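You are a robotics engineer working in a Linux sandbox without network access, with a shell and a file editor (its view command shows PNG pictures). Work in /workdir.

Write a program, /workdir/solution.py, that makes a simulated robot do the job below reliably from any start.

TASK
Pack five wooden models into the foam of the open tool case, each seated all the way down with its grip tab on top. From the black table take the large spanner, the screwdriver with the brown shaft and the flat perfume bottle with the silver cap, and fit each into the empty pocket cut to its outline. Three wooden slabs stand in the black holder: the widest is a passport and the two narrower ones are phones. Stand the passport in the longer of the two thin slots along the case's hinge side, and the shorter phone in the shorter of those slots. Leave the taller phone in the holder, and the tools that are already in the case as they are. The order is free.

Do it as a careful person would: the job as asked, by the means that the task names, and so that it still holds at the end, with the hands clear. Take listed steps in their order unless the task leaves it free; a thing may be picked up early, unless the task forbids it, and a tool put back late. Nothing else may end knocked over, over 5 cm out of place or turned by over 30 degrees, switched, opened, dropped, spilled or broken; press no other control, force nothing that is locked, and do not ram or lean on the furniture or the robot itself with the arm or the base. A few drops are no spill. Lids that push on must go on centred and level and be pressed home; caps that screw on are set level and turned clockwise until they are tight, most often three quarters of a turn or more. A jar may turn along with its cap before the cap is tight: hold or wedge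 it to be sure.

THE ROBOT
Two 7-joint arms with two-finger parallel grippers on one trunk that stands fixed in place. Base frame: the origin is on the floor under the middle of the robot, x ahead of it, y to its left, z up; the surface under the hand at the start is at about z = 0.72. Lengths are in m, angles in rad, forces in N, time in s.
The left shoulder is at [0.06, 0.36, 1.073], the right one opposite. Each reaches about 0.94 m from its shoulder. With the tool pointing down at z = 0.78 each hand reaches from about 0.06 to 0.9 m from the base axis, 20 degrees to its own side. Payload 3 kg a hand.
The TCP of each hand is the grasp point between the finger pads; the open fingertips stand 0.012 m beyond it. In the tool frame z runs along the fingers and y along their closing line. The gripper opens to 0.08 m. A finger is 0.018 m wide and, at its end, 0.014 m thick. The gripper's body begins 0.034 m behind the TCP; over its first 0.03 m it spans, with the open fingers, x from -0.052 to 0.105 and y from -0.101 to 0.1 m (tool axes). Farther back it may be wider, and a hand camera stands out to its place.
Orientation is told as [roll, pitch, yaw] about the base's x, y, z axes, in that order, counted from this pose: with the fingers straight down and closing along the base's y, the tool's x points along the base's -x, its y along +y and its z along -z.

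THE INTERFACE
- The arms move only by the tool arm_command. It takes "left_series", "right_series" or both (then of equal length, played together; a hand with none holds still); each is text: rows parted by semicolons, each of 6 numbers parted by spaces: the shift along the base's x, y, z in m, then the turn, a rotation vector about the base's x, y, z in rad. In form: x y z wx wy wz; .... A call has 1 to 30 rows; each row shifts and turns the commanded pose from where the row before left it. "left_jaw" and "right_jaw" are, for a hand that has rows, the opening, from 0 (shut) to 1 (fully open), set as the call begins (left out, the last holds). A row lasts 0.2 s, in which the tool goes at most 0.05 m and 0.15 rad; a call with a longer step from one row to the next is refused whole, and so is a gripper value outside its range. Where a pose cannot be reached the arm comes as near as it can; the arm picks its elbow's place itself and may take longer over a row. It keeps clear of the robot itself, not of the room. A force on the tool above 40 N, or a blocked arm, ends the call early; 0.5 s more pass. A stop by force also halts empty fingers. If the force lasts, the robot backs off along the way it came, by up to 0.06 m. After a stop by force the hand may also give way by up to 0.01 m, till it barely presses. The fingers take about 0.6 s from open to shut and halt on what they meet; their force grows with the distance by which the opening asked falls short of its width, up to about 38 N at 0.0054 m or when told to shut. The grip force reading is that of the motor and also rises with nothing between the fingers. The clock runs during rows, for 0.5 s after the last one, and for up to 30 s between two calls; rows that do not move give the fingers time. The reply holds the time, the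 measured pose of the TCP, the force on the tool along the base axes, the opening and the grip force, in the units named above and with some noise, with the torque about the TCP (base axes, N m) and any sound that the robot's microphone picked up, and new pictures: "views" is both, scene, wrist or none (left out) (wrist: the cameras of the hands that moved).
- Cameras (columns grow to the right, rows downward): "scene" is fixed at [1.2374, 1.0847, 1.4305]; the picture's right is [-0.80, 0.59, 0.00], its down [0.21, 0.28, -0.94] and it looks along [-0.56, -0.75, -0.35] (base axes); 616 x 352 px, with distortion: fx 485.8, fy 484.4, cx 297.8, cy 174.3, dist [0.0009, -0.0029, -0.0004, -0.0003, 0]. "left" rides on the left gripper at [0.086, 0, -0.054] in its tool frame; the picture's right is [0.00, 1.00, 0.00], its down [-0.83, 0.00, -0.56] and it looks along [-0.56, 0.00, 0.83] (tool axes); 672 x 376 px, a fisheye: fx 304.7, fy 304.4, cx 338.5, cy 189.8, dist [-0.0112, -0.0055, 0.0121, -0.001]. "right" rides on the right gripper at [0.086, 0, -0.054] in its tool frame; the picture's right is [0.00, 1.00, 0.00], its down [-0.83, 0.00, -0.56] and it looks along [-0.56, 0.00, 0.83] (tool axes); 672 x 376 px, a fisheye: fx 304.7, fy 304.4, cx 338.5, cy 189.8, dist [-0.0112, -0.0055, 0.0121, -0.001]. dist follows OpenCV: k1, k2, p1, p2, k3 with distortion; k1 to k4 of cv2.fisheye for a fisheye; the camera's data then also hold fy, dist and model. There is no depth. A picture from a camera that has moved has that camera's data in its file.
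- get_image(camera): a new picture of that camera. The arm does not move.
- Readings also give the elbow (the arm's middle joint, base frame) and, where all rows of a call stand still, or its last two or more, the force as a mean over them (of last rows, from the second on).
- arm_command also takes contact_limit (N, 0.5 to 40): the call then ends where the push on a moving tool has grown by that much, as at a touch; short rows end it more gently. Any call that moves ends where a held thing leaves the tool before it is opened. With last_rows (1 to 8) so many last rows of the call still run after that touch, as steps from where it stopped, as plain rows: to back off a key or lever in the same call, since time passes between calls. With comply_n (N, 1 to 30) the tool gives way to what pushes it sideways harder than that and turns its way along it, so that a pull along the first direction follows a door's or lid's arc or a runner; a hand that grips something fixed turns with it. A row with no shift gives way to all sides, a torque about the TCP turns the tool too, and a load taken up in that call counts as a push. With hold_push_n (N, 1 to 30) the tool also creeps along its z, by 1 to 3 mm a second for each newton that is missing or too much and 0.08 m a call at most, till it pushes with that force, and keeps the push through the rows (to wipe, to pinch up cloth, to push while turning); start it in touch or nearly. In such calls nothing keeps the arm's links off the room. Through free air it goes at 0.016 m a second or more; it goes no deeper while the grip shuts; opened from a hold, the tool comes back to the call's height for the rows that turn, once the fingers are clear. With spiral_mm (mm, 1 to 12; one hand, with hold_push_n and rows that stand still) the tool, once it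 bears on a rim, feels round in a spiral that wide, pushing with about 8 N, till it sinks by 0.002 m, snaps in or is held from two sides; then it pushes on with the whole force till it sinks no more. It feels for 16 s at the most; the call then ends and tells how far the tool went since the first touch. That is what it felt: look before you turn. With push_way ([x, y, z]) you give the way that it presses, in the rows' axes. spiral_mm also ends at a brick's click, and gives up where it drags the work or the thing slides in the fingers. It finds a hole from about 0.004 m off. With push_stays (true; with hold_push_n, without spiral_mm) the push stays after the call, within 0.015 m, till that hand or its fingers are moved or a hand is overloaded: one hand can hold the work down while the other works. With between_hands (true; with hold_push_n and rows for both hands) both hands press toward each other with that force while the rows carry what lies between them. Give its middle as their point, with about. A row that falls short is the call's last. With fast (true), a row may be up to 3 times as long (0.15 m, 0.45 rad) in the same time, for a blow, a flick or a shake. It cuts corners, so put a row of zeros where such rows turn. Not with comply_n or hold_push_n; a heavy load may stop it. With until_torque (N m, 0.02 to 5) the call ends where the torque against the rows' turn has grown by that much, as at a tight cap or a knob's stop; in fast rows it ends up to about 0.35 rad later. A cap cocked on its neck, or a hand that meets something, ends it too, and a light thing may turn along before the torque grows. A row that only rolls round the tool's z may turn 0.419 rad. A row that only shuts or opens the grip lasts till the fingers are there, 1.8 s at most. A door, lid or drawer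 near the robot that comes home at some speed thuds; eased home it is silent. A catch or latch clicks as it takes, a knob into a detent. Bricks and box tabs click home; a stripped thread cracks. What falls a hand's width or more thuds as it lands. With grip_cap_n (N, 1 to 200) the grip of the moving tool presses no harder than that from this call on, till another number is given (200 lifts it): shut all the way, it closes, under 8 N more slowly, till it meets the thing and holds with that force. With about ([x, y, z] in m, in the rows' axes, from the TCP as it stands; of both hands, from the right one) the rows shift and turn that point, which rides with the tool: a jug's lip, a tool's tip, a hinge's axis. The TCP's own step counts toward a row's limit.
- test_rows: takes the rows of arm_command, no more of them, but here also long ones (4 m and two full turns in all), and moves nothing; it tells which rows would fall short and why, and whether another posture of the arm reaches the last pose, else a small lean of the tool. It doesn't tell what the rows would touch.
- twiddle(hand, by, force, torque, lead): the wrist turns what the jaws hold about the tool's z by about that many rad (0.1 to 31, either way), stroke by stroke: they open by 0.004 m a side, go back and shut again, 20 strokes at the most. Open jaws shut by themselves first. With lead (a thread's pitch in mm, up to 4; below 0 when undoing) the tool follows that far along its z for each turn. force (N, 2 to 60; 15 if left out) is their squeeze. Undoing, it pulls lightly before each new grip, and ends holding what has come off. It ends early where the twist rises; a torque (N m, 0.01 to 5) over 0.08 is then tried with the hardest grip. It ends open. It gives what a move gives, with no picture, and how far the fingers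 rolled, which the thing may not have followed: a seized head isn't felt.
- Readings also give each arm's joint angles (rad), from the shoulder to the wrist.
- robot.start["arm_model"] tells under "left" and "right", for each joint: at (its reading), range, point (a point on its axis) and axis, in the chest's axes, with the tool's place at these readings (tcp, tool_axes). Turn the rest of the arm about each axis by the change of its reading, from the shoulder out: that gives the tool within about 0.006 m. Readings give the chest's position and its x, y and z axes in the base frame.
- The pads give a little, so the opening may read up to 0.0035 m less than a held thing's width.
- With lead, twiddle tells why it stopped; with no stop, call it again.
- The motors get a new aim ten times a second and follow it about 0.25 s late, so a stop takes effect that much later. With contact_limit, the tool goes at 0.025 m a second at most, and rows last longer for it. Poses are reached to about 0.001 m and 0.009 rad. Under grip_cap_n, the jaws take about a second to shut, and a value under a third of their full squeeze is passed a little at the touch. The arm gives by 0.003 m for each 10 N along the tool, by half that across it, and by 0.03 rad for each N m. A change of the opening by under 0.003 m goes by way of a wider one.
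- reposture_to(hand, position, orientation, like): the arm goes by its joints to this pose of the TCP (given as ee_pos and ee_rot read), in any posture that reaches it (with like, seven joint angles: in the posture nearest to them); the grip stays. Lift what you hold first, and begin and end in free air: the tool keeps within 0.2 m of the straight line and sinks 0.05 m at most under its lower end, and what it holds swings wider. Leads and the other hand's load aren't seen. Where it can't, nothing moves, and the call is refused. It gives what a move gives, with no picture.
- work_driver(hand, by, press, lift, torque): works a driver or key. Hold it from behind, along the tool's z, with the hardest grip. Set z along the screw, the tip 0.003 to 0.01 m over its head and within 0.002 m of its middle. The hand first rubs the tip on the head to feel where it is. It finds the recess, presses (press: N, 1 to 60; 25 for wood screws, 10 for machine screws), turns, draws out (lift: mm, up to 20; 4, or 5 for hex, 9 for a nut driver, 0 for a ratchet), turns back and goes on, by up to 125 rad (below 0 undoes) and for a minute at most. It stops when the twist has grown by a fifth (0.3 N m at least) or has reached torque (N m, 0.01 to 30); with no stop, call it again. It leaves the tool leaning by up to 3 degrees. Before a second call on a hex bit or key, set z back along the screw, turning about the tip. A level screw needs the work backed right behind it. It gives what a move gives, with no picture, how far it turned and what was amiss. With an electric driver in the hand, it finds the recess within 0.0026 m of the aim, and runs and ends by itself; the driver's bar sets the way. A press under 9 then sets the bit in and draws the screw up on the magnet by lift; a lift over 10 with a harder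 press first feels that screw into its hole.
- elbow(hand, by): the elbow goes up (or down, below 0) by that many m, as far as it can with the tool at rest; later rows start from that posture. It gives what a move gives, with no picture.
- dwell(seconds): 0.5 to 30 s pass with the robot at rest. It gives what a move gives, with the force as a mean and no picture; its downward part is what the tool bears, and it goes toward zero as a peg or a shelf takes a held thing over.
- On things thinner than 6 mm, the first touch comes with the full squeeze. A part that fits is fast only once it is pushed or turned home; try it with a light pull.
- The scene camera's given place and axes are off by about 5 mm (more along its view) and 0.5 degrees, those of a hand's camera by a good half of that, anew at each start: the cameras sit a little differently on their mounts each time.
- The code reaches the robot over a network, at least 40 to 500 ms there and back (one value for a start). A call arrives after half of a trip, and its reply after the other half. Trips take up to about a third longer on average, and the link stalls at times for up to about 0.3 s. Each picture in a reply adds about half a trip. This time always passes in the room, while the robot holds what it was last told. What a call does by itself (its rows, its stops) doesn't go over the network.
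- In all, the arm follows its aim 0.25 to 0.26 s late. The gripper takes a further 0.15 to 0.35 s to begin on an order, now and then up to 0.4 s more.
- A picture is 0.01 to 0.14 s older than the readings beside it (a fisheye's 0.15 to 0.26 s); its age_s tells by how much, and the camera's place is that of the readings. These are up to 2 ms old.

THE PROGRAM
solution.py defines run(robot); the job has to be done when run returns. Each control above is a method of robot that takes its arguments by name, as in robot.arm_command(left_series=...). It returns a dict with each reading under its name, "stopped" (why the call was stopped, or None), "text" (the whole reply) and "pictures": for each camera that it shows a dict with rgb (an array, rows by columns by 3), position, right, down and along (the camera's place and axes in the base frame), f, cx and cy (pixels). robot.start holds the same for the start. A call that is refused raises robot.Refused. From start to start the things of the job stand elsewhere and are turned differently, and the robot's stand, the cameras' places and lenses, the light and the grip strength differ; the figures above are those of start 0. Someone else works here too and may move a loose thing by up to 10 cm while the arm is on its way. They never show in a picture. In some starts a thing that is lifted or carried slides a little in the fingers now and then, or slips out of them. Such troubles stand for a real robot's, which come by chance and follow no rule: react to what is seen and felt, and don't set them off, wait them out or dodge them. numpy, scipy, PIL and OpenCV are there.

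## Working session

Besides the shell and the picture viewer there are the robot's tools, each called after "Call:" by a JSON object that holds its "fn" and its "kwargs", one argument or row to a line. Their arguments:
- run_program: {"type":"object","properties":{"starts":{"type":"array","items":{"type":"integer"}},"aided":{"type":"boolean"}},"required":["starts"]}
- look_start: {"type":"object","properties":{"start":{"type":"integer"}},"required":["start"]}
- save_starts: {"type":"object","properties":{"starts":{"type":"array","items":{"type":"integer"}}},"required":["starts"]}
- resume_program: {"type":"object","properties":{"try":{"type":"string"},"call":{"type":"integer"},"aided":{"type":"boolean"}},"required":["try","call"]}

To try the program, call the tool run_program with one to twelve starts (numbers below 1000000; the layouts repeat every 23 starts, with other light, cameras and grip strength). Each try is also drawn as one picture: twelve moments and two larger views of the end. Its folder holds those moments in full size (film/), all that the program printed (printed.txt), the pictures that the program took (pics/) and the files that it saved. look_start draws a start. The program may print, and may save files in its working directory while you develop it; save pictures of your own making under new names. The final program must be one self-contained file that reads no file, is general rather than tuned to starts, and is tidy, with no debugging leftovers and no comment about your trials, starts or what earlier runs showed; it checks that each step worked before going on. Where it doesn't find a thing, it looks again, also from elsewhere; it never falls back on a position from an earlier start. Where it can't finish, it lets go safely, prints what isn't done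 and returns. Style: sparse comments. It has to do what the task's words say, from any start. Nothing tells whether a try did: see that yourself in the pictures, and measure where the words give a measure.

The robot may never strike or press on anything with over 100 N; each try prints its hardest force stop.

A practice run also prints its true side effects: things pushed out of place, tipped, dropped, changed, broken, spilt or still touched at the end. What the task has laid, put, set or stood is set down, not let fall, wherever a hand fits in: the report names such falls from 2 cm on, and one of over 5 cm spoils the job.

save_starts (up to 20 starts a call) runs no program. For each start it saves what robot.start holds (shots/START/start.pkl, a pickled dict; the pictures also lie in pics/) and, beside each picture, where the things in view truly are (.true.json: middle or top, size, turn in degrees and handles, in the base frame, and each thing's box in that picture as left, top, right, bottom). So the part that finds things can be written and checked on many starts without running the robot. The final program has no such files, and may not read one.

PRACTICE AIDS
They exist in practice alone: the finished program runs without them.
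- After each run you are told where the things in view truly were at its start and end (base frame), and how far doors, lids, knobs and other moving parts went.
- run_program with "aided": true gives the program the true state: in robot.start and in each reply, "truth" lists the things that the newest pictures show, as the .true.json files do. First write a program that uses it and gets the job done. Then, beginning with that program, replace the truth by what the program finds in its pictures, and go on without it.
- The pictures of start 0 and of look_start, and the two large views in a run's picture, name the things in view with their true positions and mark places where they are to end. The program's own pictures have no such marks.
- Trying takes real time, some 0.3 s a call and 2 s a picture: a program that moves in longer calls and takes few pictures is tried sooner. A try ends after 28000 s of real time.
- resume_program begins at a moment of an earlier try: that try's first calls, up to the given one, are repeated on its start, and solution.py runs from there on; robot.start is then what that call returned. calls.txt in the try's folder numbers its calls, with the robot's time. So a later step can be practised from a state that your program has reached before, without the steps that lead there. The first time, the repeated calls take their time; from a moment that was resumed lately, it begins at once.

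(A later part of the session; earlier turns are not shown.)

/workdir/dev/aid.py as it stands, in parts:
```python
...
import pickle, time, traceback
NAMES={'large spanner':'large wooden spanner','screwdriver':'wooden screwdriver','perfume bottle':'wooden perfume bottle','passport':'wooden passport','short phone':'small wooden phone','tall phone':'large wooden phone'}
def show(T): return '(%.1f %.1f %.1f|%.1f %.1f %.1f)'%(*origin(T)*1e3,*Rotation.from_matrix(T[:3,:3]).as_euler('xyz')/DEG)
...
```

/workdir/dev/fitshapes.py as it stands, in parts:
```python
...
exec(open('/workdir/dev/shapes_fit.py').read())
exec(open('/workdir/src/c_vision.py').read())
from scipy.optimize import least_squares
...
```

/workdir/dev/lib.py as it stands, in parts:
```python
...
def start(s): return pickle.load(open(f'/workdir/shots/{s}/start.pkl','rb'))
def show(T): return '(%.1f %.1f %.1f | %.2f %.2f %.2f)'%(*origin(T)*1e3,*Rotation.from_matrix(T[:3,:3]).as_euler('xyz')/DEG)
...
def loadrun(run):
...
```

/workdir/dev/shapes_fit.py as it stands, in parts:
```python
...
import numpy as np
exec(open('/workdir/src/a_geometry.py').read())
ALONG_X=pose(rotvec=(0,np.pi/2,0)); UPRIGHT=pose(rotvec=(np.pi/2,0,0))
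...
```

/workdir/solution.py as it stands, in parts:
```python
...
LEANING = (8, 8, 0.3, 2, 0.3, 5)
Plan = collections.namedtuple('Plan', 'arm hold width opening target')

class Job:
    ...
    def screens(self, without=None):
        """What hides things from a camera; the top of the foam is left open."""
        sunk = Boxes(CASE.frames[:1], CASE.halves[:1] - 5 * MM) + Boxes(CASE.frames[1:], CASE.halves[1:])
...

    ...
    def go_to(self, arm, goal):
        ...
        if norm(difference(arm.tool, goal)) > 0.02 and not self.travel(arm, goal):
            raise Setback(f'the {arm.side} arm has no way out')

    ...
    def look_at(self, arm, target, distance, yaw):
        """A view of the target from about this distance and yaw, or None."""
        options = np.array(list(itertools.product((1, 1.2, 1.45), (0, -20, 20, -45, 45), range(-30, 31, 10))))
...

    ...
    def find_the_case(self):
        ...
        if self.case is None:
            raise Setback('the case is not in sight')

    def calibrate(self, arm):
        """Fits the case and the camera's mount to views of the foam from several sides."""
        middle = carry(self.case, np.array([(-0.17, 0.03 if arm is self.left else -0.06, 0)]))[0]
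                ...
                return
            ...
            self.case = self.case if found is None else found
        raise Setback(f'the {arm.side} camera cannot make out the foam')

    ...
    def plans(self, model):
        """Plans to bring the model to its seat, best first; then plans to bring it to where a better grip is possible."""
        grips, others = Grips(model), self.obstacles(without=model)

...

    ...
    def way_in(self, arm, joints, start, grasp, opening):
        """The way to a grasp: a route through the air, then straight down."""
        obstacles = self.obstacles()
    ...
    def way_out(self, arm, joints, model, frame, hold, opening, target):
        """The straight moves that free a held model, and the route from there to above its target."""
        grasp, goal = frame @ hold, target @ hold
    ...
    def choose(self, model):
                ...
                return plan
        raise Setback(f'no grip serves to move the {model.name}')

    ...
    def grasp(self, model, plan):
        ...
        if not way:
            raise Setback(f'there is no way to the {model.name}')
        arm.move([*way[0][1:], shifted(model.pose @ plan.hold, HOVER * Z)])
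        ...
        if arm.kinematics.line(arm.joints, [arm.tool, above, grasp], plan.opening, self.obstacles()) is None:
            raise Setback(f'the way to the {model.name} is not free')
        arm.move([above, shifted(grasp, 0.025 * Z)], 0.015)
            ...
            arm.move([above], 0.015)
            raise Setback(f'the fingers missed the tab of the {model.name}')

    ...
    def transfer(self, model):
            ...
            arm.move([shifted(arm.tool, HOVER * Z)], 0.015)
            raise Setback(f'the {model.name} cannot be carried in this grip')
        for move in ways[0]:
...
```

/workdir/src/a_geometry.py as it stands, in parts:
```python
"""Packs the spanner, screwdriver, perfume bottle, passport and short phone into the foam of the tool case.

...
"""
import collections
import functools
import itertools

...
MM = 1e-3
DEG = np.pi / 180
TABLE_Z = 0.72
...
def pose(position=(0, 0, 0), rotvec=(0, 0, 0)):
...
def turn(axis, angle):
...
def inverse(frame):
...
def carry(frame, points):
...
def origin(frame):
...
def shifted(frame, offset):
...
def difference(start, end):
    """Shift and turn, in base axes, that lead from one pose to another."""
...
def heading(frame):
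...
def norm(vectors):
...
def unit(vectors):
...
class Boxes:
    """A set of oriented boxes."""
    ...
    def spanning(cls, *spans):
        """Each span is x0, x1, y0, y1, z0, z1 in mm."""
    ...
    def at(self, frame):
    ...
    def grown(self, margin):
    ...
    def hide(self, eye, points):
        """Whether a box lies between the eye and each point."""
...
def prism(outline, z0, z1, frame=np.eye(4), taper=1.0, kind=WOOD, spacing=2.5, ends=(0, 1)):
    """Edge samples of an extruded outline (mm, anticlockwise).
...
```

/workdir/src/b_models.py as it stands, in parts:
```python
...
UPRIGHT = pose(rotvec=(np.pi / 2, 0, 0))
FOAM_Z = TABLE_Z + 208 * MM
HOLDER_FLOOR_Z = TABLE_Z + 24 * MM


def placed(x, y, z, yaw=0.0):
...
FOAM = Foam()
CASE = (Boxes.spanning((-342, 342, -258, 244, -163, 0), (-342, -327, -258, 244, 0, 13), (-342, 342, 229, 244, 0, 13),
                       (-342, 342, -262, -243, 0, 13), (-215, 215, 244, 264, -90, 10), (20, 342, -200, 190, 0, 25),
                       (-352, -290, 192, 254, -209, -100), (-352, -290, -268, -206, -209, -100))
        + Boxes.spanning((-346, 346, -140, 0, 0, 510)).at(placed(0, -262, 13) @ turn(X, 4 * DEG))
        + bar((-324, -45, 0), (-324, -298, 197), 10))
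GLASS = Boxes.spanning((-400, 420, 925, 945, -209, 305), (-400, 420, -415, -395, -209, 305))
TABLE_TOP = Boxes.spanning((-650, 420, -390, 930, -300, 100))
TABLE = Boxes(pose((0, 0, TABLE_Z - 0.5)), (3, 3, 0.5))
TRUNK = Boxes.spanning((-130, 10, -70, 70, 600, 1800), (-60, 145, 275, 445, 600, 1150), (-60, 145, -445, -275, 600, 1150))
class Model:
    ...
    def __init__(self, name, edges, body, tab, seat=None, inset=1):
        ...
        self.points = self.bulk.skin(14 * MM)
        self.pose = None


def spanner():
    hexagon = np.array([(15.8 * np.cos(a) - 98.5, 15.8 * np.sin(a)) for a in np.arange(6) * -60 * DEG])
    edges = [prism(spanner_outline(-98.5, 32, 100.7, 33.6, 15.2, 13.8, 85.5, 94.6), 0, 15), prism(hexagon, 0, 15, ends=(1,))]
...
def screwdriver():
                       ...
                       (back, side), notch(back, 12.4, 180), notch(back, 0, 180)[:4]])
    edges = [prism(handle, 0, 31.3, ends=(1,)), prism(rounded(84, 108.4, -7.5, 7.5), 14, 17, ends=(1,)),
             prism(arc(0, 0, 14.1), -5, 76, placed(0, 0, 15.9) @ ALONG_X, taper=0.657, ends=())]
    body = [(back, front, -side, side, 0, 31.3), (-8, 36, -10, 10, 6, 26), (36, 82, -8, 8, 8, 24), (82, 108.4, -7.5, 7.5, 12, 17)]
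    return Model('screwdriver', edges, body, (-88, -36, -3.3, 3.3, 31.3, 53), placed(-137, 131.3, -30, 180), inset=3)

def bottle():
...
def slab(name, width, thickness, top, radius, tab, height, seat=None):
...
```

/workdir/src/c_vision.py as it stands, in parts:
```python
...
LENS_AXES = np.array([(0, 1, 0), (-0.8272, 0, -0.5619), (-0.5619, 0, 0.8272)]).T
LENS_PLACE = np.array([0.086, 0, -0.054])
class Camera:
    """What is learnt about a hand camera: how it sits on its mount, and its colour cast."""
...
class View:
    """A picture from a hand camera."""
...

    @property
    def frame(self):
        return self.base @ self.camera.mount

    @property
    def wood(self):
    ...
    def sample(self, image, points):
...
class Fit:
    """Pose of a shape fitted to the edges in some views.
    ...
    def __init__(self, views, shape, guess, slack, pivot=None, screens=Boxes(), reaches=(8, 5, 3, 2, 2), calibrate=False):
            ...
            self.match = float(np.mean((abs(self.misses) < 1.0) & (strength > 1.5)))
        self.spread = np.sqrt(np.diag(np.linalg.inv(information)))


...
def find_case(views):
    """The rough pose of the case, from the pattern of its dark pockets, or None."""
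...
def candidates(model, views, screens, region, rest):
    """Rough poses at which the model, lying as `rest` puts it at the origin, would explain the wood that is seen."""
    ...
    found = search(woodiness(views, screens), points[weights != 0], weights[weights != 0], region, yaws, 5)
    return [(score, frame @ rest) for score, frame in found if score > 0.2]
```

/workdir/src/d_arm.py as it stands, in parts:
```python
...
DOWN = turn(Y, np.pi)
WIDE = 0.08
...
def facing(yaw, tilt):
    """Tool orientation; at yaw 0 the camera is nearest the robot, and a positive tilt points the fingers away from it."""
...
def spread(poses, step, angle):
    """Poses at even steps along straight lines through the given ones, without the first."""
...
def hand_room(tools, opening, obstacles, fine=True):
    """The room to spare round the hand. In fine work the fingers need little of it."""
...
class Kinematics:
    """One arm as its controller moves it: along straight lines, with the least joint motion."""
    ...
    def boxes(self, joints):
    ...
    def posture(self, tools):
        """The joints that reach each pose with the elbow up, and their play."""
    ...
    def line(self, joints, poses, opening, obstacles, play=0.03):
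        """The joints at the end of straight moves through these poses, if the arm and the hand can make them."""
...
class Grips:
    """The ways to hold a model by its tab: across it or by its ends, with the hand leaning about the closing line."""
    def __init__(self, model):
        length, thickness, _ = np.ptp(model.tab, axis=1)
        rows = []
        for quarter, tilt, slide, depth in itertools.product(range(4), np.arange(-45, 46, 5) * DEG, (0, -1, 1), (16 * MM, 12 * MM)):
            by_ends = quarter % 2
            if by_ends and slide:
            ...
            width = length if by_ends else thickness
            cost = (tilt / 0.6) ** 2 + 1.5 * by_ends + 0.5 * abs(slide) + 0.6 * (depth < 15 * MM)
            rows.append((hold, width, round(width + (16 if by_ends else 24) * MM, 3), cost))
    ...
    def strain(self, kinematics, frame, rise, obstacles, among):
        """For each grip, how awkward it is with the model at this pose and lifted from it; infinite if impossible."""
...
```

View /workdir/pics/m.png

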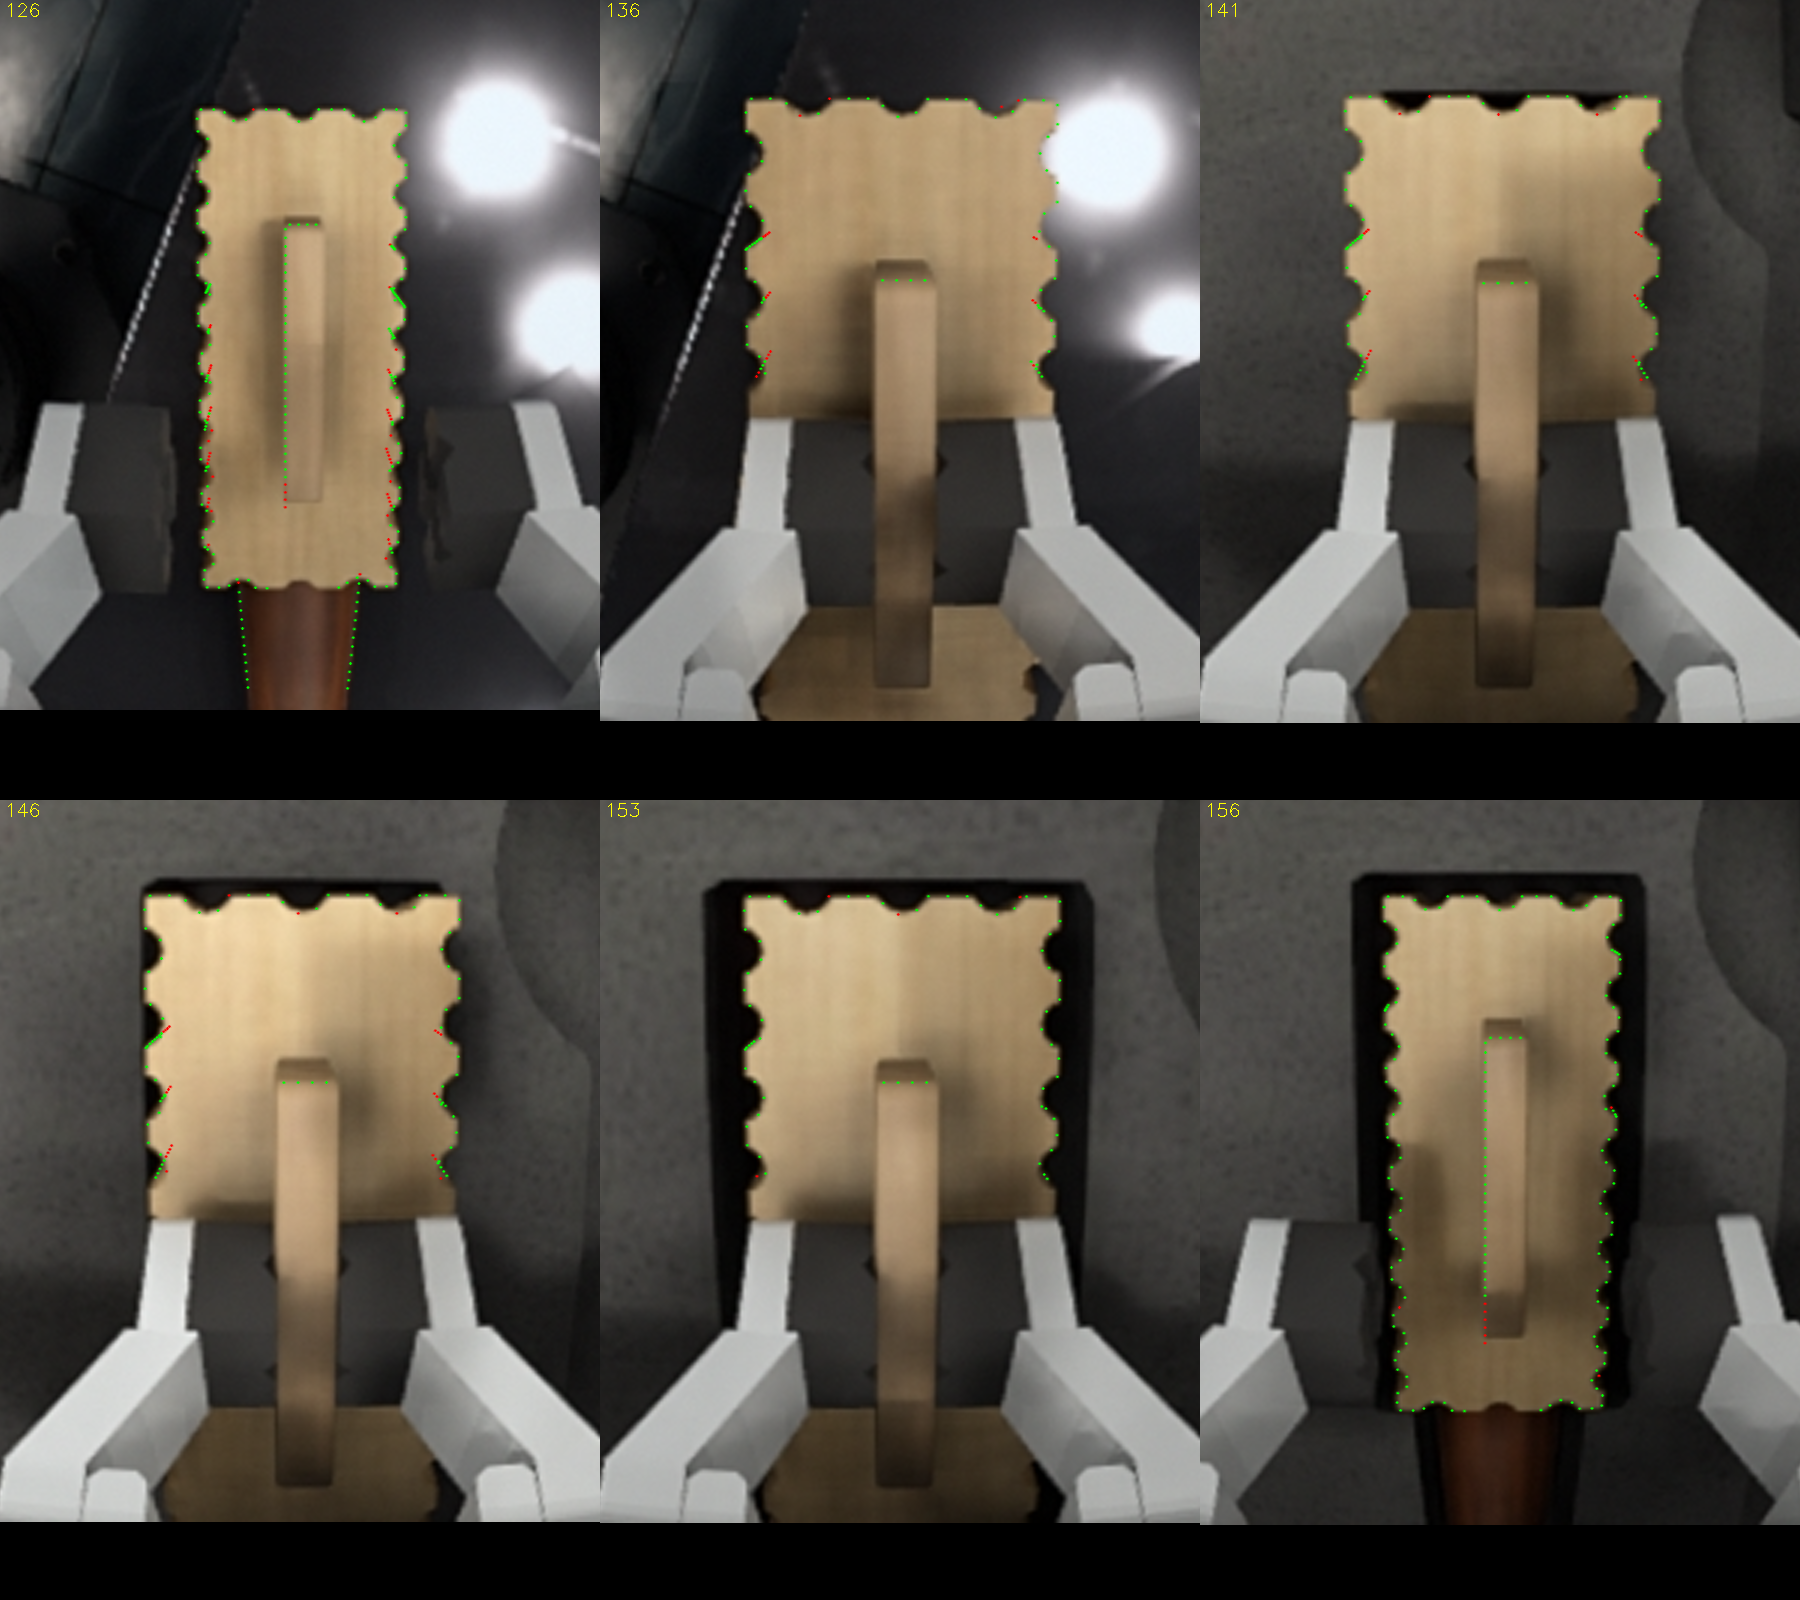

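```bash
cd /workdir && python - <<'E'
s=open('src/b_models.py').read()
s=s.replace("prism(handle, 0, 31.3, ends=(1,))","prism(handle, 31.3, 31.3, ends=(1,), spacing=2)").replace("(-88, -36, -3.3, 3.3, 31.3, 53)","(-88, -37, -3.3, 3.3, 31.3, 53)")
s=s.replace("""        self.pose = None
""","""        self.pose = None
        self.leads = []
        self.failures = []
        self.rechecked = False
""")
open('src/b_models.py','w').write(s)
s=open('src/d_arm.py').read()
s=s.replace("length, thickness, _ = np.ptp(model.tab, axis=1)","length, thickness, height = np.ptp(model.tab, axis=1)")
s=s.replace("for quarter, tilt, slide, depth in itertools.product(range(4), np.arange(-45, 46, 5) * DEG, (0, -1, 1), (16 * MM, 12 * MM)):\n            by_ends = quarter % 2",
"for quarter, tilt, slide, shallow in itertools.product(range(4), np.arange(-45, 46, 5) * DEG, (0, -1, 1), (0, 1)):\n            by_ends, depth = quarter % 2, height - (4 + 4 * shallow) * MM")
s=s.replace("0.6 * (depth < 15 * MM)","0.6 * shallow")
open('src/d_arm.py','w').write(s)
E
cat > src/e_hand.py <<'E'


# ---------------------------------------------------------------- moving

SETTLE = 3


class Setback(Exception):
    """A step did not work out."""


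class Arm:
    """One arm of the robot, with its gripper and camera."""

    def __init__(self, robot, side):
        self.robot, self.side = robot, side
        chest = pose(robot.start['chest position'])
        chest[:3, :3] = Rotation.from_matrix(np.transpose(robot.start['chest axes'])).as_matrix()
        self.kinematics = Kinematics(robot.start['arm_model'][side], chest)
        self.outward = 1 if side == 'left' else -1
        self.parking = pose((0.33, 0.56 * self.outward, 1.22)) @ DOWN
        self.ready = pose((0.41, 0.24 * self.outward, 1.2)) @ DOWN
        self.ready_joints = self.kinematics.posture(self.ready[None])[0][0]
        self.camera = Camera()
        self.case = None
        self.opening = WIDE
        self.read(robot.start)

    def read(self, reply):
        self.reply = reply
        self.tool = pose(reply[self.side + '_ee_pos'], Rotation.from_euler('xyz', reply[self.side + '_ee_rot']).as_rotvec()) @ DOWN
        self.joints = np.array(reply[self.side + '_joint angles'])
        self.width = reply[self.side + '_width']

    def call(self, control, **arguments):
        try:
            self.read(control(**arguments))
        except self.robot.Refused as refusal:
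            raise Setback(f'the {self.side} arm refused: {refusal}') from None

    def command(self, rows, **options):
        series = ';'.join(' '.join(f'{value:.6f}' for value in row) for row in rows)
        self.call(self.robot.arm_command, **{self.side + '_series': series}, **options)

    def move(self, poses, step=0.04, angle=0.13, look=False):
        way = [self.tool, *spread([self.tool, *poses], step, angle)]
        way = np.array(way + way[-1:] * SETTLE * look)
        for first in range(0, len(way) - 1, 30):
            part = way[first:first + 31]
            views = 'wrist' if look and first + 31 >= len(way) else 'none'
            self.command(difference(part[:-1], part[1:]), views=views)
            miss = difference(self.tool, part[-1])
            if self.reply['stopped'] or norm(miss[:3]) > 0.012 or norm(miss[3:]) > 0.06:
                raise Setback(self.reply['stopped'] or f'the {self.side} arm fell short')
        return self.view() if look else None

    def feel(self, goal, overshoot=0.0):
        """Moves straight to the goal and then slowly lower; tells whether a touch ended the move."""
        way = [self.tool, *spread([self.tool, goal], 4.5 * MM, 0.03)]
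        way = np.array(way + [shifted(goal, -depth * Z) for depth in np.arange(0, overshoot, 1.5 * MM) + 1.5 * MM])
        for first in range(0, len(way) - 1, 30):
            part = way[first:first + 31]
            self.command(difference(part[:-1], part[1:]), contact_limit=5)
            if self.reply['stopped']:
                return True
        return False

    def align(self, goal, tolerance):
        for _ in range(3):
            miss = difference(self.tool, goal)
            if norm(miss[:3]) < tolerance and norm(miss[3:]) < 8 * tolerance:
                return
            self.move([goal], 0.01, 0.04)

    def straighten(self):
        """At the ready pose, brings back an elbow that has wandered."""
        if abs(self.joints - self.ready_joints).max() > 0.15:
            self.call(self.robot.reposture_to, hand=self.side, position=origin(self.ready).tolist(), orientation=[0, 0, 0],
                      like=self.ready_joints.tolist())

    def open(self, opening):
        if opening != self.opening:
            self.command(np.zeros((1, 6)), **{self.side + '_jaw': opening / WIDE})
            self.opening = opening

    def grips(self, width):
        return self.opening == 0 and abs(self.width + 0.5 * MM - width) < 2.5 * MM

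    def view(self):
        return View(self.reply['pictures'][self.side], self.tool, self.width, self.camera)

    def look(self):
        self.command(np.zeros((1, 6)), views='wrist')
        return self.view()
E
cat > src/f_job.py <<'E'


# ---------------------------------------------------------------- the job

HOVER = 0.06
CLEARANCE = 0.025
WIDE_REACH = (14, 8, 5, 3, 2, 2)
Plan = collections.namedtuple('Plan', 'arm hold width opening target')


class Job:
    def __init__(self, robot):
        self.left, self.right = self.arms = Arm(robot, 'left'), Arm(robot, 'right')
        self.tall_phone = slab('tall phone', 70.8, 9.5, 156.5, 7, 41.3, 176.6)
        self.passport = slab('passport', 90.6, 11.6, 125.1, 0, 46.6, 146.7, placed(-198.2, -151.5, -85))
        self.phone = slab('short phone', 70.8, 9.5, 128.5, 7, 41.3, 148.6, placed(-91.9, -150.9, -110))
        self.spanner, self.screwdriver, self.bottle = spanner(), screwdriver(), bottle()
        self.to_pack = [self.bottle, self.passport, self.phone, self.screwdriver, self.spanner]
        self.models = [*self.to_pack, self.tall_phone]
        self.case = None
        self.holder = self.idle_arm = Boxes()
        self.holder_mark = self.spare_slot = None
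        self.wary = True
        self.hold = None

    # ---- what is where

    def furniture(self):
        return (CASE + GLASS).at(self.case) + self.holder

    def things(self, without=None):
        return sum((m.bulk.at(m.pose) for m in self.models if m.pose is not None and m is not without), Boxes())

    def obstacles(self, without=None):
        """While things are being looked for, this takes in all that could stand on the table."""
        return TABLE.grown(0.2 * Z * self.wary) + self.furniture() + self.things(without) + self.idle_arm

    def screens(self, without=None):
        """What hides things from a camera; the top of the foam is left open."""
        sunk = Boxes(CASE.frames[:1], CASE.halves[:1] - 5 * MM) + Boxes(CASE.frames[1:], CASE.halves[1:])
        return sunk.at(self.case) + self.things(without).grown(2 * MM)

    def missing(self):
        return [model for model in self.models if model.pose is None]

    def in_case(self, frame):
        x, y, z = origin(inverse(self.case) @ frame)
        return abs(x) < 0.33 and abs(y) < 0.25 and z > -0.15

    def in_holder(self, model, frame):
        return model.slab and frame[2, 2] > 0.9 and 0.01 < origin(frame)[2] - TABLE_Z < HOLDER_HEIGHT

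    def packed(self, model):
        if model.pose is None:
            return False
        offset = inverse(self.case @ model.seat) @ model.pose
        return norm(origin(offset)) < 0.01 and abs(carry(offset, model.points) - model.points)[:, 2].max() < 5 * MM

    def sunk(self, model, frame):
        """How deep a model at this pose stands in the foam or the holder."""
        if self.in_case(frame):
            return max(FOAM_Z - carry(frame, model.points)[:, 2].min(), 0)
        return TABLE_Z + HOLDER_HEIGHT - origin(frame)[2] if self.in_holder(model, frame) else 0

    # ---- going and looking

    def travel(self, arm, goal, look=False):
        found = arm.kinematics.route(arm.joints, arm.tool, goal, arm.opening, self.obstacles())
        if found:
            arm.move(found[0][1:], look=look)
        return bool(found)

    def activate(self, arm):
        other = self.left if arm is self.right else self.right
        self.idle_arm = other.kinematics.boxes(other.joints)

    def go_to(self, arm, goal):
        self.activate(arm)
        if norm(difference(arm.tool, goal)) > 0.02 and not self.travel(arm, goal):
            raise Setback(f'the {arm.side} arm has no way out')

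    def make_room(self, arm):
        other = self.left if arm is self.right else self.right
        self.go_to(other, other.parking)
        self.activate(arm)

    def look_at(self, arm, target, distance, yaw):
        """A view of the target from about this distance and yaw, or None."""
        options = np.array(list(itertools.product((1, 1.2, 1.45), (0, -20, 20, -45, 45), range(-30, 31, 10))))
        tools = facing((yaw + options[:, 1]) * DEG, options[:, 2] * DEG)
        sight = tools[:, :3, :3] @ unit(LENS_AXES @ (0, -0.12, 1))
        eyes = target - sight * distance * options[:, :1]
        tools[:, :3, 3] = eyes - tools[:, :3, :3] @ LENS_PLACE
        joints, play = arm.kinematics.posture(tools)
        obstacles, screens = self.obstacles(), self.screens()
        room = np.minimum(arm.kinematics.room(joints, obstacles), hand_room(tools, arm.opening, obstacles + TRUNK, fine=False))
        cost = 2 * options[:, 0] + abs(options[:, 1]) / 40 + 4 * sight[:, 2]
        able = [k for k in np.argsort(cost) if play[k] > 0.2 and room[k] > 0.025
                and not screens.hide(eyes[k], (target + 0.06 * unit(eyes[k] - target))[None])[0]]
        for k in able[:4]:
            if self.travel(arm, tools[k], look=True):
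                return arm.view()

    def views_of(self, arm, target, *wishes):
        self.make_room(arm)
        views = [self.look_at(arm, np.asarray(target, float), distance, arm.outward * yaw) for distance, yaw in wishes]
        return [view for view in views if view]

    def spot(self, x, y, z):
        """A place given by x and y in the case's frame, at the height z."""
        return carry(self.case, np.array([(x, y, z - FOAM_Z)]))[0]

    # ---- finding

    def find_the_case(self):
        self.case = find_case([arm.view() for arm in self.arms])
        for arm, yaw in itertools.product(self.arms, (-0.4, 0.8, -0.4)):
            if self.case is None:
                self.case = find_case([arm.move([arm.tool @ turn(Z, yaw)], look=True)])
        if self.case is None:
            raise Setback('the case is not in sight')

    def calibrate(self, arm):
        """Fits the case and the camera's mount to views of the foam from several sides."""
        middle = self.spot(-0.17, 0.03 if arm is self.left else -0.06, FOAM_Z)
        views = self.views_of(arm, middle, (0.3, 0), (0.2, -130), (0.2, -70), (0.18, -10), (0.2, 50))
        for _ in range(2):
            fit = Fit(views, FOAM, self.case, (20, 20, 0.3, 0.02, 0.02, 3), screens=self.things(), calibrate=True,
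                      reaches=WIDE_REACH) if len(views) > 1 else None
            if fit and fit.match > 0.4:
                self.case = arm.case = fit.pose
                colours = np.concatenate([view.sample(view.rgb, carry(self.case, FOAM.edges[:, :3])) for view in views])
                arm.camera.blue_gain = np.median(colours[:, 0] / (colours[:, 2] + 0.1))
                return
            arm.camera.mount = Camera().mount
            views += self.views_of(arm, middle, (0.26, -40), (0.26, 20))
            found = find_case(views) if views else None
            self.case = self.case if found is None else found
        raise Setback(f'the {arm.side} camera cannot make out the foam')

    def track_case(self, arm, view):
        """Updates the case from a view of its foam, and follows it with all that lies in it if it has been shifted."""
        screens = self.things().grown(4 * MM)
        fit = Fit([view], FOAM, arm.case, (1, 1, 0.1, 0.01, 0.01, 0.2), screens=screens, reaches=(5, 3, 2, 2))
        if fit.count < 60:
            return
        if fit.match < 0.4:
            found = find_case([view])
            fit = Fit([view], FOAM, arm.case if found is None else found, (10, 10, 0.1, 0.01, 0.01, 2), screens=screens,
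                      reaches=WIDE_REACH)
            if fit.match < 0.6:
                return
            shift = fit.pose @ inverse(arm.case)
            for model in filter(self.packed, self.to_pack):
                model.pose = shift @ model.pose
            for either in self.arms:
                either.case = shift @ either.case
        self.case = arm.case = fit.pose

    def refine(self, model, views, guess, slack, **options):
        screens = self.screens(model)
        if self.in_holder(model, guess):
            screens += HOLDER_SLOT.at(pose(origin(guess) * (1, 1, 0) + TABLE_Z * Z, Z * heading(guess)))
        return Fit(views, model, guess, slack, **{'pivot': guess, 'screens': screens, **options})

    def at_rest(self, model, views, guess, reaches=(8, 5, 3, 2, 2)):
        """The fit of a model that rests as in the guess, unless a tilted or raised pose fits much better."""
        slack = (8, 8, 0.2, 2, 0.2, 5) if model.slab and guess[2, 2] > 0.9 else (8, 8, 0.2, 0.1, 0.1, 5)
        fit = self.refine(model, views, guess, slack, reaches=reaches)
        if 0.2 < fit.match < 0.7:
            free = self.refine(model, views, fit.pose, (10, 10, 10, 8, 8, 5), reaches=WIDE_REACH)
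            if free.match > max(fit.match + 0.2, 0.65) and carry(free.pose, model.points)[:, 2].min() > TABLE_Z - 3 * MM:
                return free
        return fit

    def rests(self, model, height):
        """The ways in which the model can lie on a surface at this height."""
        if not model.slab:
            return [pose(height * Z)]
        flat = pose((0, model.height / 2, height + model.bulk.halves[0, 1])) @ UPRIGHT
        return [pose(HOLDER_FLOOR_Z * Z), flat] if height == TABLE_Z and model.leads else [pose(HOLDER_FLOOR_Z * Z)] if height == TABLE_Z else [flat]

    def recognise(self, views, region, height):
        """Searches a region (x0, x1, y0, y1) of a surface for the missing models; the best fits claim their places first."""
        fits = []
        for model in self.missing() if views else []:
            guesses = [frame for rest in self.rests(model, height) for frame in candidates(model, views, self.screens(), region, rest)]
            if height == FOAM_Z and model.seat is not None:
                guesses.append(self.case @ model.seat)
            fits += [(self.at_rest(model, views, guess), model) for guess in guesses if self.vacant(model, guess)]
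        for fit, model in sorted(fits, key=lambda entry: -entry[0].score):
            if model.pose is None and fit.score > 0.5 and self.vacant(model, fit.pose):
                model.pose = fit.pose

    def vacant(self, model, frame):
        return np.mean(self.things(model).distance(carry(frame, model.points)) < 3 * MM) < 0.2

    def survey(self):
        """Looks over the table in front of the case, and then over the foam, until every model is found."""
        x, y, _ = origin(self.case)
        views = []
        for distance, yaws in ((0.42, (0, -70)), (0.38, (50, -120))):
            if self.missing():
                for arm, stations in ((self.right, (-0.12,)), (self.left, (0.14, 0.45))):
                    if arm.case is None:
                        self.calibrate(arm)
                    for station in stations:
                        views += self.views_of(arm, self.spot(-0.5, station, TABLE_Z + 0.03), *((distance, yaw) for yaw in yaws))
                self.recognise(views, (x - 0.78, x - 0.05, y - 0.45, y + 0.95), TABLE_Z)
            if self.missing():
                views_of_foam = self.views_of(self.left, self.spot(-0.14, 0, FOAM_Z), *((0.33, yaw) for yaw in yaws))
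                self.recognise(views_of_foam, (x - 0.34, x + 0.2, y - 0.26, y + 0.26), FOAM_Z)

    def search(self):
        """Looks for the missing models, first where they were last known to be."""
        for arm in self.arms:
            if origin(arm.tool)[2] < 1.05:
                self.go_to(arm, arm.ready)
        self.wary = True
        try:
            for model in self.missing():
                for lead in model.leads:
                    if model.pose is None:
                        height = FOAM_Z if self.in_case(pose((*lead[:2], FOAM_Z))) else TABLE_Z
                        arm = min(self.arms, key=lambda arm: norm(lead - arm.kinematics.points[0]))
                        views = self.views_of(arm, (*lead[:2], height + 0.04), (0.38, 0), (0.36, -60))
                        self.recognise(views, np.repeat(lead[:2], 2) + (-0.26, 0.26, -0.26, 0.26), height)
            self.survey()
        finally:
            self.wary = False
        self.track_holder()

    def lose(self, model, *leads):
        """Marks a model as missing; if it stood in the holder, the others there may have gone with it."""
        together = [m for m in self.models if m.pose is not None and self.in_holder(m, m.pose)]
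        for each in together if model in together else [model]:
            each.pose, each.leads, each.rechecked = None, list(leads), True

    def track_holder(self):
        """Outlines the holder round the slabs; later it goes along with the tall phone."""
        standing = [m for m in self.models if m.pose is not None and self.in_holder(m, m.pose)]
        if not standing:
            return
        anchor = standing[-1].pose
        mark = pose(origin(anchor) * (1, 1, 0) + TABLE_Z * Z, Z * heading(anchor))
        if self.holder_mark is None:
            feet = np.concatenate([carry(inverse(mark) @ m.pose, m.points[m.points[:, 2] < 0.05]) for m in standing]) / MM
            low, high = feet.min(0) - (18, 22, 0), feet.max(0) + (18, 22, 0)
            self.holder = Boxes.spanning((low[0], high[0], low[1], high[1], 0, HOLDER_HEIGHT / MM)).at(mark)
            self.holder_mark = mark if len(standing) == 3 else None
            self.spare_slot = self.passport.pose if self.passport in standing else None
        elif self.tall_phone in standing and norm(origin(mark) - origin(self.holder_mark)) > 8 * MM:
            mark = max(self.turned_too(self.tall_phone, mark), key=lambda frame: frame[:3, 0] @ self.holder_mark[:3, 0])
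            shift = mark @ inverse(self.holder_mark)
            self.holder, self.spare_slot, self.holder_mark = self.holder.at(shift), shift @ self.spare_slot, mark

    # ---- choosing a grip

    def turned_too(self, model, frame):
        return [frame, frame @ turn(Z, np.pi)] if model.slab else [frame]

    def free_places(self, model):
        """Where the model could be set down for a new grip."""
        if model.slab:
            free = model is self.phone and self.spare_slot is not None and self.vacant(model, self.spare_slot)
            return [pose(origin(self.spare_slot), Z * heading(self.spare_slot))] if free else []
        frames = np.array([placed(x, y, (TABLE_Z - FOAM_Z) / MM, yaw) for x, y, yaw in
                           itertools.product((-470, -530), range(80, 480, 60), range(0, 360, 30))])
        points = carry(frames, model.points)
        free = (self.furniture() + self.things(model)).distance(carry(self.case, points)).min(1) > 0.03
        free &= TABLE_TOP.distance(points).max(1) < -0.015
        return list(self.case @ np.random.default_rng(0).permutation(frames[free])[:40])

    def plans(self, model):
        """Plans to bring the model to its seat, best first; then plans to bring it to where a better grip is possible."""
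        grips, others = Grips(model), self.obstacles(without=model)

        def strains(frame, among):
            obstacles, rise = others + model.bulk.at(frame), self.sunk(model, frame) + CLEARANCE
            return np.array([grips.strain(arm.kinematics, frame, rise, obstacles, chosen) for arm, chosen in zip(self.arms, among)])

        def ranked(options, count):
            flat = np.array([cost for _, cost in options])
            for k in np.argsort(flat, axis=None)[:count]:
                option, arm, grip = np.unravel_index(k, flat.shape)
                if flat[option, arm, grip] < np.inf:
                    target = inverse(self.case) @ options[option][0]
                    yield Plan(self.arms[arm], grips.holds[grip], grips.widths[grip], grips.openings[grip], target)

        every = np.ones((2, len(grips.holds)), bool)
        stretch = [[norm(origin(model.pose) - arm.kinematics.points[0])] for arm in self.arms]
        pick = strains(model.pose, every) + grips.costs + 2 * np.array(stretch)
        for failure in model.failures:
            pick[self.arms.index(failure.arm)] += norm(difference(failure.hold, grips.holds)[:, 3:]) < 0.3
        seats = [(seat, strains(seat, every)) for seat in self.turned_too(model, self.case @ model.seat)]
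        yield from ranked([(seat, pick + cost) for seat, cost in seats], 12)
        finish = np.min([cost for _, cost in seats], 0) + grips.costs
        useful = np.any([cost < min(np.sort(cost, axis=None)[40], 99) for cost in (pick, finish)], 0)
        stages = []
        for place in self.free_places(model):
            for stage in self.turned_too(model, place):
                cost = strains(stage, useful)
                stages.append((stage, pick + cost + (cost + finish).min()))
        if stages:
            yield from ranked(stages, 12)

    def way_in(self, arm, joints, start, grasp, opening):
        """The way to a grasp: a route through the air, then straight down."""
        obstacles = self.obstacles()
        for height in (HOVER, 0.13, 0.2):
            above = shifted(grasp, height * Z)
            route = arm.kinematics.route(joints, start, above, opening, obstacles, tries=2)
            there = arm.kinematics.line(route[1], [above, grasp], opening, obstacles) if route else None
            if there is not None:
                return route[0], there

    def way_out(self, arm, joints, model, frame, hold, opening, target):
        """The straight moves that free a held model, and the route from there to above its target."""
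        grasp, goal = frame @ hold, target @ hold
        above = shifted(goal, (self.sunk(model, target) + CLEARANCE) * Z)
        load, obstacles = carry(inverse(hold), model.points), self.obstacles(model)
        sunk = self.sunk(model, frame)
        slides = [np.zeros(3)] + [length * turn(Z, k * np.pi / 4)[:3, 0] for length in (0.02, 0.05, 0.09) for k in range(8)]
        least = sunk + CLEARANCE
        heights = [h for h in (FOAM_Z + 0.045 - origin(frame)[2], 0.13, 0.07) if h > least] + [least]
        tries = 0
        for slide, height in itertools.product(slides, heights):
            moves = [shifted(grasp, offset) for offset in (0 * Z, (sunk + 0.012) * Z, (sunk + 0.012) * Z + slide, height * Z + slide)]
            gaps = obstacles.distance(carry(spread(moves[1:], 0.01, 1), load)).min(1)
            if gaps.min() < min(8 * MM, gaps[0] - MM):
                continue
            free = arm.kinematics.line(joints, moves, opening, obstacles)
            if free is None:
                continue
            route = arm.kinematics.route(free, moves[-1], above, opening, obstacles, load, tries=2)
            if route and arm.kinematics.line(route[1], [above, goal], opening, obstacles) is not None:
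                return moves[1:], route[0]
            tries += 1
            if tries > 3:
                return None

    def choose(self, model):
        self.idle_arm = Boxes()
        for plan in self.plans(model):
            arm = plan.arm
            way = self.way_in(arm, arm.ready_joints, arm.ready, model.pose @ plan.hold, plan.opening)
            if way and self.way_out(arm, way[1], model, model.pose, plan.hold, plan.opening, arm.case @ plan.target):
                return plan
        raise Setback(f'no grip serves to move the {model.name}')

    # ---- picking and placing

    def approach(self, model, plan):
        """Brings the open hand above the model and checks that the model is still there."""
        arm = plan.arm
        self.make_room(arm)
        self.go_to(arm, arm.ready)
        arm.straighten()
        arm.open(plan.opening)
        way = self.way_in(arm, arm.joints, arm.tool, model.pose @ plan.hold, plan.opening)
        if not way:
            raise Setback(f'there is no way to the {model.name}')
        view = arm.move([*way[0][1:], shifted(model.pose @ plan.hold, HOVER * Z)], look=True)
        fit = self.at_rest(model, [view], model.pose, WIDE_REACH)
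        if fit.match < (0.45 if model.rechecked else 0.65):
            self.lose(model, origin(model.pose))
            raise Setback(f'the {model.name} is not where it was')
        model.pose, model.rechecked = fit.pose, False

    def grasp(self, model, plan):
        arm, grasp = plan.arm, model.pose @ plan.hold
        above = shifted(grasp, HOVER * Z)
        if arm.kinematics.line(arm.joints, [arm.tool, above, grasp], plan.opening, self.obstacles()) is None:
            raise Setback(f'the way to the {model.name} is not free')
        arm.move([above, shifted(grasp, 0.03 * Z)], 0.015)
        if not arm.feel(grasp):
            arm.align(grasp, MM)
            arm.open(0)
        if arm.grips(plan.width):
            self.hold = inverse(model.pose) @ arm.tool
            if self.in_hand(model, plan, arm.look()) > 0.4:
                return
        arm.open(plan.opening)
        arm.move([above], 0.015)
        raise Setback(f'the fingers missed the tab of the {model.name}')

    def in_hand(self, model, plan, view):
        """Updates where the hand is on the held model; gives how well the view bears that out."""
        slack = (3, 0.7, 3, 0.7, 4, 0.7) if plan.width < 0.02 else (2, 0.7, 3, 1.5, 4, 3)
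        model.pose = view.tool @ inverse(self.hold)
        fits = []
        for pitch, slid in itertools.product((0, -8, 8, -18, 18, -30, 30), (0, 8)):
            guess = pose(-slid * MM * Z) @ view.tool @ turn(Y, pitch * DEG) @ inverse(self.hold)
            fits.append(self.refine(model, [view], guess, slack, pivot=view.tool, reaches=WIDE_REACH))
            if fits[-1].match > 0.65:
                break
        best = max(fits, key=lambda fit: fit.match + 0.1 * (fit is fits[0]))
        if best.match > 0.4:
            model.pose, self.hold = best.pose, inverse(best.pose) @ view.tool
        return best.match

    def deliver(self, model, plan, target):
        """Carries the held model to a pose given in the case's frame, and lowers it until it rests there."""
        arm = plan.arm
        ways = self.way_out(arm, arm.joints, model, arm.tool @ inverse(self.hold), self.hold, plan.opening, arm.case @ target)
        if not ways:
            raise Setback(f'the {model.name} cannot be carried in this grip')
        arm.move(ways[0], 0.015)
        view = arm.move(ways[1][1:], 0.03, 0.12, look=True)
        sunk = self.sunk(model, arm.case @ target)

        def aim(view, nudge):
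            self.in_hand(model, plan, view)
            self.track_case(arm, view)
            goal = arm.case @ target @ placed(*nudge, 0) @ self.hold
            entry = shifted(goal, (sunk + 7 * MM) * Z)
            if norm(difference(arm.tool, entry)[:2]) > 0.03:
                raise Setback(f'the place for the {model.name} has shifted')
            return goal, entry

        for nudge in ((0, 0), (0, 0), (2, 0), (-2, 0), (0, 2), (0, -2)):
            goal, entry = aim(view, nudge)
            level = shifted(entry, (origin(arm.tool) - origin(entry))[2].clip(0) * Z)
            goal, entry = aim(arm.move([level, entry], 0.01, 0.04, look=True), nudge)
            arm.align(entry, 0.5 * MM)
            touched = arm.feel(shifted(goal, 6 * MM * Z), overshoot=18 * MM)
            if not arm.grips(plan.width):
                raise Setback(f'the {model.name} left the fingers')
            if touched and (origin(arm.tool) - origin(goal))[2] < 9 * MM:
                return
            view = arm.move([shifted(arm.tool, ((origin(entry) - origin(arm.tool))[2] + 0.012) * Z)], 0.01, look=True)
        raise Setback(f'the {model.name} does not go down into its place')

    def release(self, model, plan, expected):
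        """Lets go, withdraws and checks how the model lies."""
        arm = plan.arm
        arm.open(plan.opening)
        model.pose = expected
        fit = self.at_rest(model, [arm.move([shifted(arm.tool, 0.045 * Z)], 0.015, look=True)], expected, WIDE_REACH)
        if fit.match > 0.5:
            model.pose = fit.pose
        else:
            self.lose(model, origin(expected))

    def abandon(self, model, plan, source):
        """After a setback, puts a model that is still held back where it came from, or else down where it is."""
        arm = plan.arm
        for _ in range(2):
            if arm.grips(plan.width):
                with contextlib.suppress(Setback):
                    self.deliver(model, plan, inverse(arm.case) @ source)
                    return self.release(model, plan, source)
        if arm.grips(plan.width):
            arm.feel(shifted(arm.tool, (TABLE_Z - origin(arm.tool)[2]) * Z))
            return self.release(model, plan, arm.tool @ inverse(self.hold))
        arm.open(plan.opening)
        under = origin(arm.tool @ inverse(self.hold))
        model.pose = source
        if norm((under - origin(source))[:2]) > 0.1:
            model.pose, model.leads = None, [under, origin(source)]

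    def transfer(self, model):
        plan = self.choose(model)
        source = None
        try:
            self.approach(model, plan)
            self.grasp(model, plan)
            source = model.pose
            self.deliver(model, plan, plan.target)
        except Setback:
            if model.pose is not None and (source is None or plan.arm.grips(plan.width)):
                model.failures.append(plan)
            if source is not None:
                self.abandon(model, plan, source)
            raise
        self.release(model, plan, plan.arm.case @ plan.target)

    def pack(self, model):
        """Makes a few attempts to pack a model; gives the last thing that went wrong."""
        trouble = None
        for _ in range(4):
            try:
                if model.pose is None:
                    self.search()
                if model.pose is None:
                    return f'the {model.name} was not found'
                if not self.packed(model):
                    self.transfer(model)
            except Setback as setback:
                trouble = str(setback)
        return trouble

    def inspect(self):
        """Checks that the packed models still lie in their seats."""
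        arm = min(self.arms, key=lambda arm: norm(origin(arm.tool) - origin(self.case)))
        views = self.views_of(arm, self.spot(-0.16, 0, FOAM_Z), (0.33, 0))
        for view in views:
            self.track_case(arm, view)
            for model in filter(self.packed, self.to_pack):
                fit = self.at_rest(model, [view], model.pose)
                if fit.count > 40 and fit.match < 0.4:
                    self.lose(model, origin(model.pose))

    def run(self):
        troubles = {}
        try:
            self.find_the_case()
            self.search()
            for _ in range(3):
                troubles = {model: self.pack(model) for model in self.to_pack}
                with contextlib.suppress(Setback):
                    self.inspect()
                if all(map(self.packed, self.to_pack)):
                    break
        except Setback as setback:
            troubles = dict.fromkeys(self.to_pack, str(setback))
        for arm in self.arms if self.case is not None else []:
            with contextlib.suppress(Setback):
                self.go_to(arm, arm.parking)
        for model in self.to_pack:
            if not self.packed(model):
                print(f'Not done: the {model.name} is not packed ({troubles[model] or "it does not lie in its seat"}).')


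def run(robot):
    Job(robot).run()
E
python - <<'E'
s=open('/workdir/src/a_geometry.py').read()
s=s.replace("import collections\n","import collections\nimport contextlib\n")
open('/workdir/src/a_geometry.py','w').write(s)
s=open('/workdir/src/b_models.py').read()
s=s.replace("HOLDER_FLOOR_Z = TABLE_Z + 24 * MM\n","HOLDER_FLOOR_Z = TABLE_Z + 24 * MM\nHOLDER_HEIGHT = 79 * MM\n")
s=s.replace("TRUNK = ","HOLDER_SLOT = Boxes.spanning((-60, 60, -25, 25, 0, HOLDER_HEIGHT / MM + 2))\nTRUNK = ")
open('/workdir/src/b_models.py','w').write(s)
s=open('/workdir/src/c_vision.py').read()
s=s.replace("return [(score, frame @ rest) for score, frame in found if score > 0.2]","return [frame @ rest for score, frame in found if score > 0.2]")
s=s.replace("""        self.spread = np.sqrt(np.diag(np.linalg.inv(information)))
""","""
    @property
    def score(self):
        return self.match * min(1, self.count / 100)
""")
open('/workdir/src/c_vision.py','w').write(s)
s=open('/workdir/src/f_job.py').read()
s=s.replace("""        flat = pose((0, model.height / 2, height + model.bulk.halves[0, 1])) @ UPRIGHT
        return [pose(HOLDER_FLOOR_Z * Z), flat] if height == TABLE_Z and model.leads else [pose(HOLDER_FLOOR_Z * Z)] if height == TABLE_Z else [flat]
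""","""        standing = [pose(HOLDER_FLOOR_Z * Z)] if height == TABLE_Z else []
        fallen = [pose((0, model.height / 2, height + model.bulk.halves[0, 1])) @ UPRIGHT] if model.leads else []
        return standing + fallen
""")
open('/workdir/src/f_job.py','w').write(s)
E
cd dev && cat > t18.py <<'E'
from lib import *
cams,cases,V,F=loadrun('006')
class R: pass
r=R(); r.start=start(0); j=Job(r); j.case=cases['left']
views=[v for v in V.values() if v.call in (13,15,29,31,33,35)]
_a=Job.at_rest
def a(self,m,v,g,*x):
    f=_a(self,m,v,g,*x); print(m.name,show(f.pose),round(f.match,2),f.count); return f
Job.at_rest=a
x,y,_=origin(j.case); t=time.time()
j.recognise(views,(x - 0.78, x - 0.05, y - 0.45, y + 0.95), TABLE_Z); print(time.time()-t)
for m in j.models: print('=>',m.name,show(m.pose))
j.track_holder(); print(show(j.holder.frames[0]),j.holder.halves*2e3)
E
OMP_NUM_THREADS=1 python t18.py
```

```text
perfume bottle (349.8 80.2 720.4 | 0.03 -0.00 88.43) 0.63 1119
perfume bottle (349.0 58.5 720.4 | -0.01 0.03 -91.71) 0.92 1144
perfume bottle (349.0 58.5 720.9 | -0.28 0.39 -91.70) 0.93 1142
perfume bottle (348.9 80.1 722.1 | 5.28 -0.05 88.76) 0.71 1145
perfume bottle (348.9 80.1 722.0 | 5.29 -0.01 88.68) 0.72 1145
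passport (409.8 -112.3 743.8 | -0.79 0.09 90.11) 0.9 825
passport (430.4 -259.6 744.0 | 2.78 0.03 89.91) 0.66 548
passport (412.3 -259.2 744.0 | -1.83 -0.03 89.67) 0.67 538
passport (412.8 -95.8 744.0 | -2.03 0.01 89.98) 0.65 877
passport (409.9 -136.5 744.0 | -0.74 -0.01 90.22) 0.57 731
short phone (407.8 -256.1 744.0 | -0.09 -0.01 89.55) 0.83 467
short phone (433.7 -260.5 744.0 | 1.36 -0.04 89.53) 0.71 459
short phone (410.0 -115.7 744.0 | -0.77 0.03 90.71) 0.61 716
short phone (406.4 -106.9 744.0 | 0.54 -0.04 90.60) 0.67 739
short phone (434.0 -258.0 744.0 | 1.25 -0.03 90.13) 0.7 460
screwdriver (318.0 252.8 720.1 | -0.01 0.05 -69.59) 0.88 1406
screwdriver (317.9 252.8 720.6 | -0.57 0.39 -69.60) 0.88 1405
screwdriver (441.6 361.0 720.0 | -0.01 0.01 -98.28) 0.29 1285
screwdriver (317.9 252.8 720.6 | -0.56 0.38 -69.60) 0.88 1405
screwdriver (441.1 324.9 720.0 | 0.01 -0.01 94.14) 0.28 1380
large spanner (440.7 346.3 720.0 | -0.05 0.01 -91.98) 0.96 1609
large spanner (440.7 342.7 720.1 | 0.04 0.04 87.99) 0.72 1625
large spanner (440.7 346.3 720.0 | -0.05 0.01 -91.98) 0.96 1609
large spanner (440.7 342.7 720.1 | 0.04 0.04 87.99) 0.72 1625
large spanner (440.7 346.3 720.0 | -0.05 0.01 -91.98) 0.96 1609
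tall phone (435.8 -256.5 743.9 | -0.04 0.09 89.91) 0.93 437
tall phone (436.1 -239.5 744.0 | -0.14 0.02 90.20) 0.74 463
tall phone (405.3 -112.1 744.0 | 1.76 -0.02 90.55) 0.55 643
tall phone (406.6 -252.2 744.0 | 1.16 -0.06 89.92) 0.6 512
tall phone (407.6 -233.3 744.0 | 0.89 -0.05 89.74) 0.55 523
43.46090602874756
=> perfume bottle (349.0 58.5 720.9 | -0.28 0.39 -91.70)
=> passport (409.8 -112.3 743.8 | -0.79 0.09 90.11)
=> short phone (407.8 -256.1 744.0 | -0.09 -0.01 89.55)
=> screwdriver (317.9 252.8 720.6 | -0.57 0.39 -69.60)
=> large spanner (440.7 346.3 720.0 | -0.05 0.01 -91.98)
=> tall phone (435.8 -256.5 743.9 | -0.04 0.09 89.91)
(421.8 -179.4 759.5 | 0.00 0.00 89.91) [[260.91  81.77  79.  ]]
```

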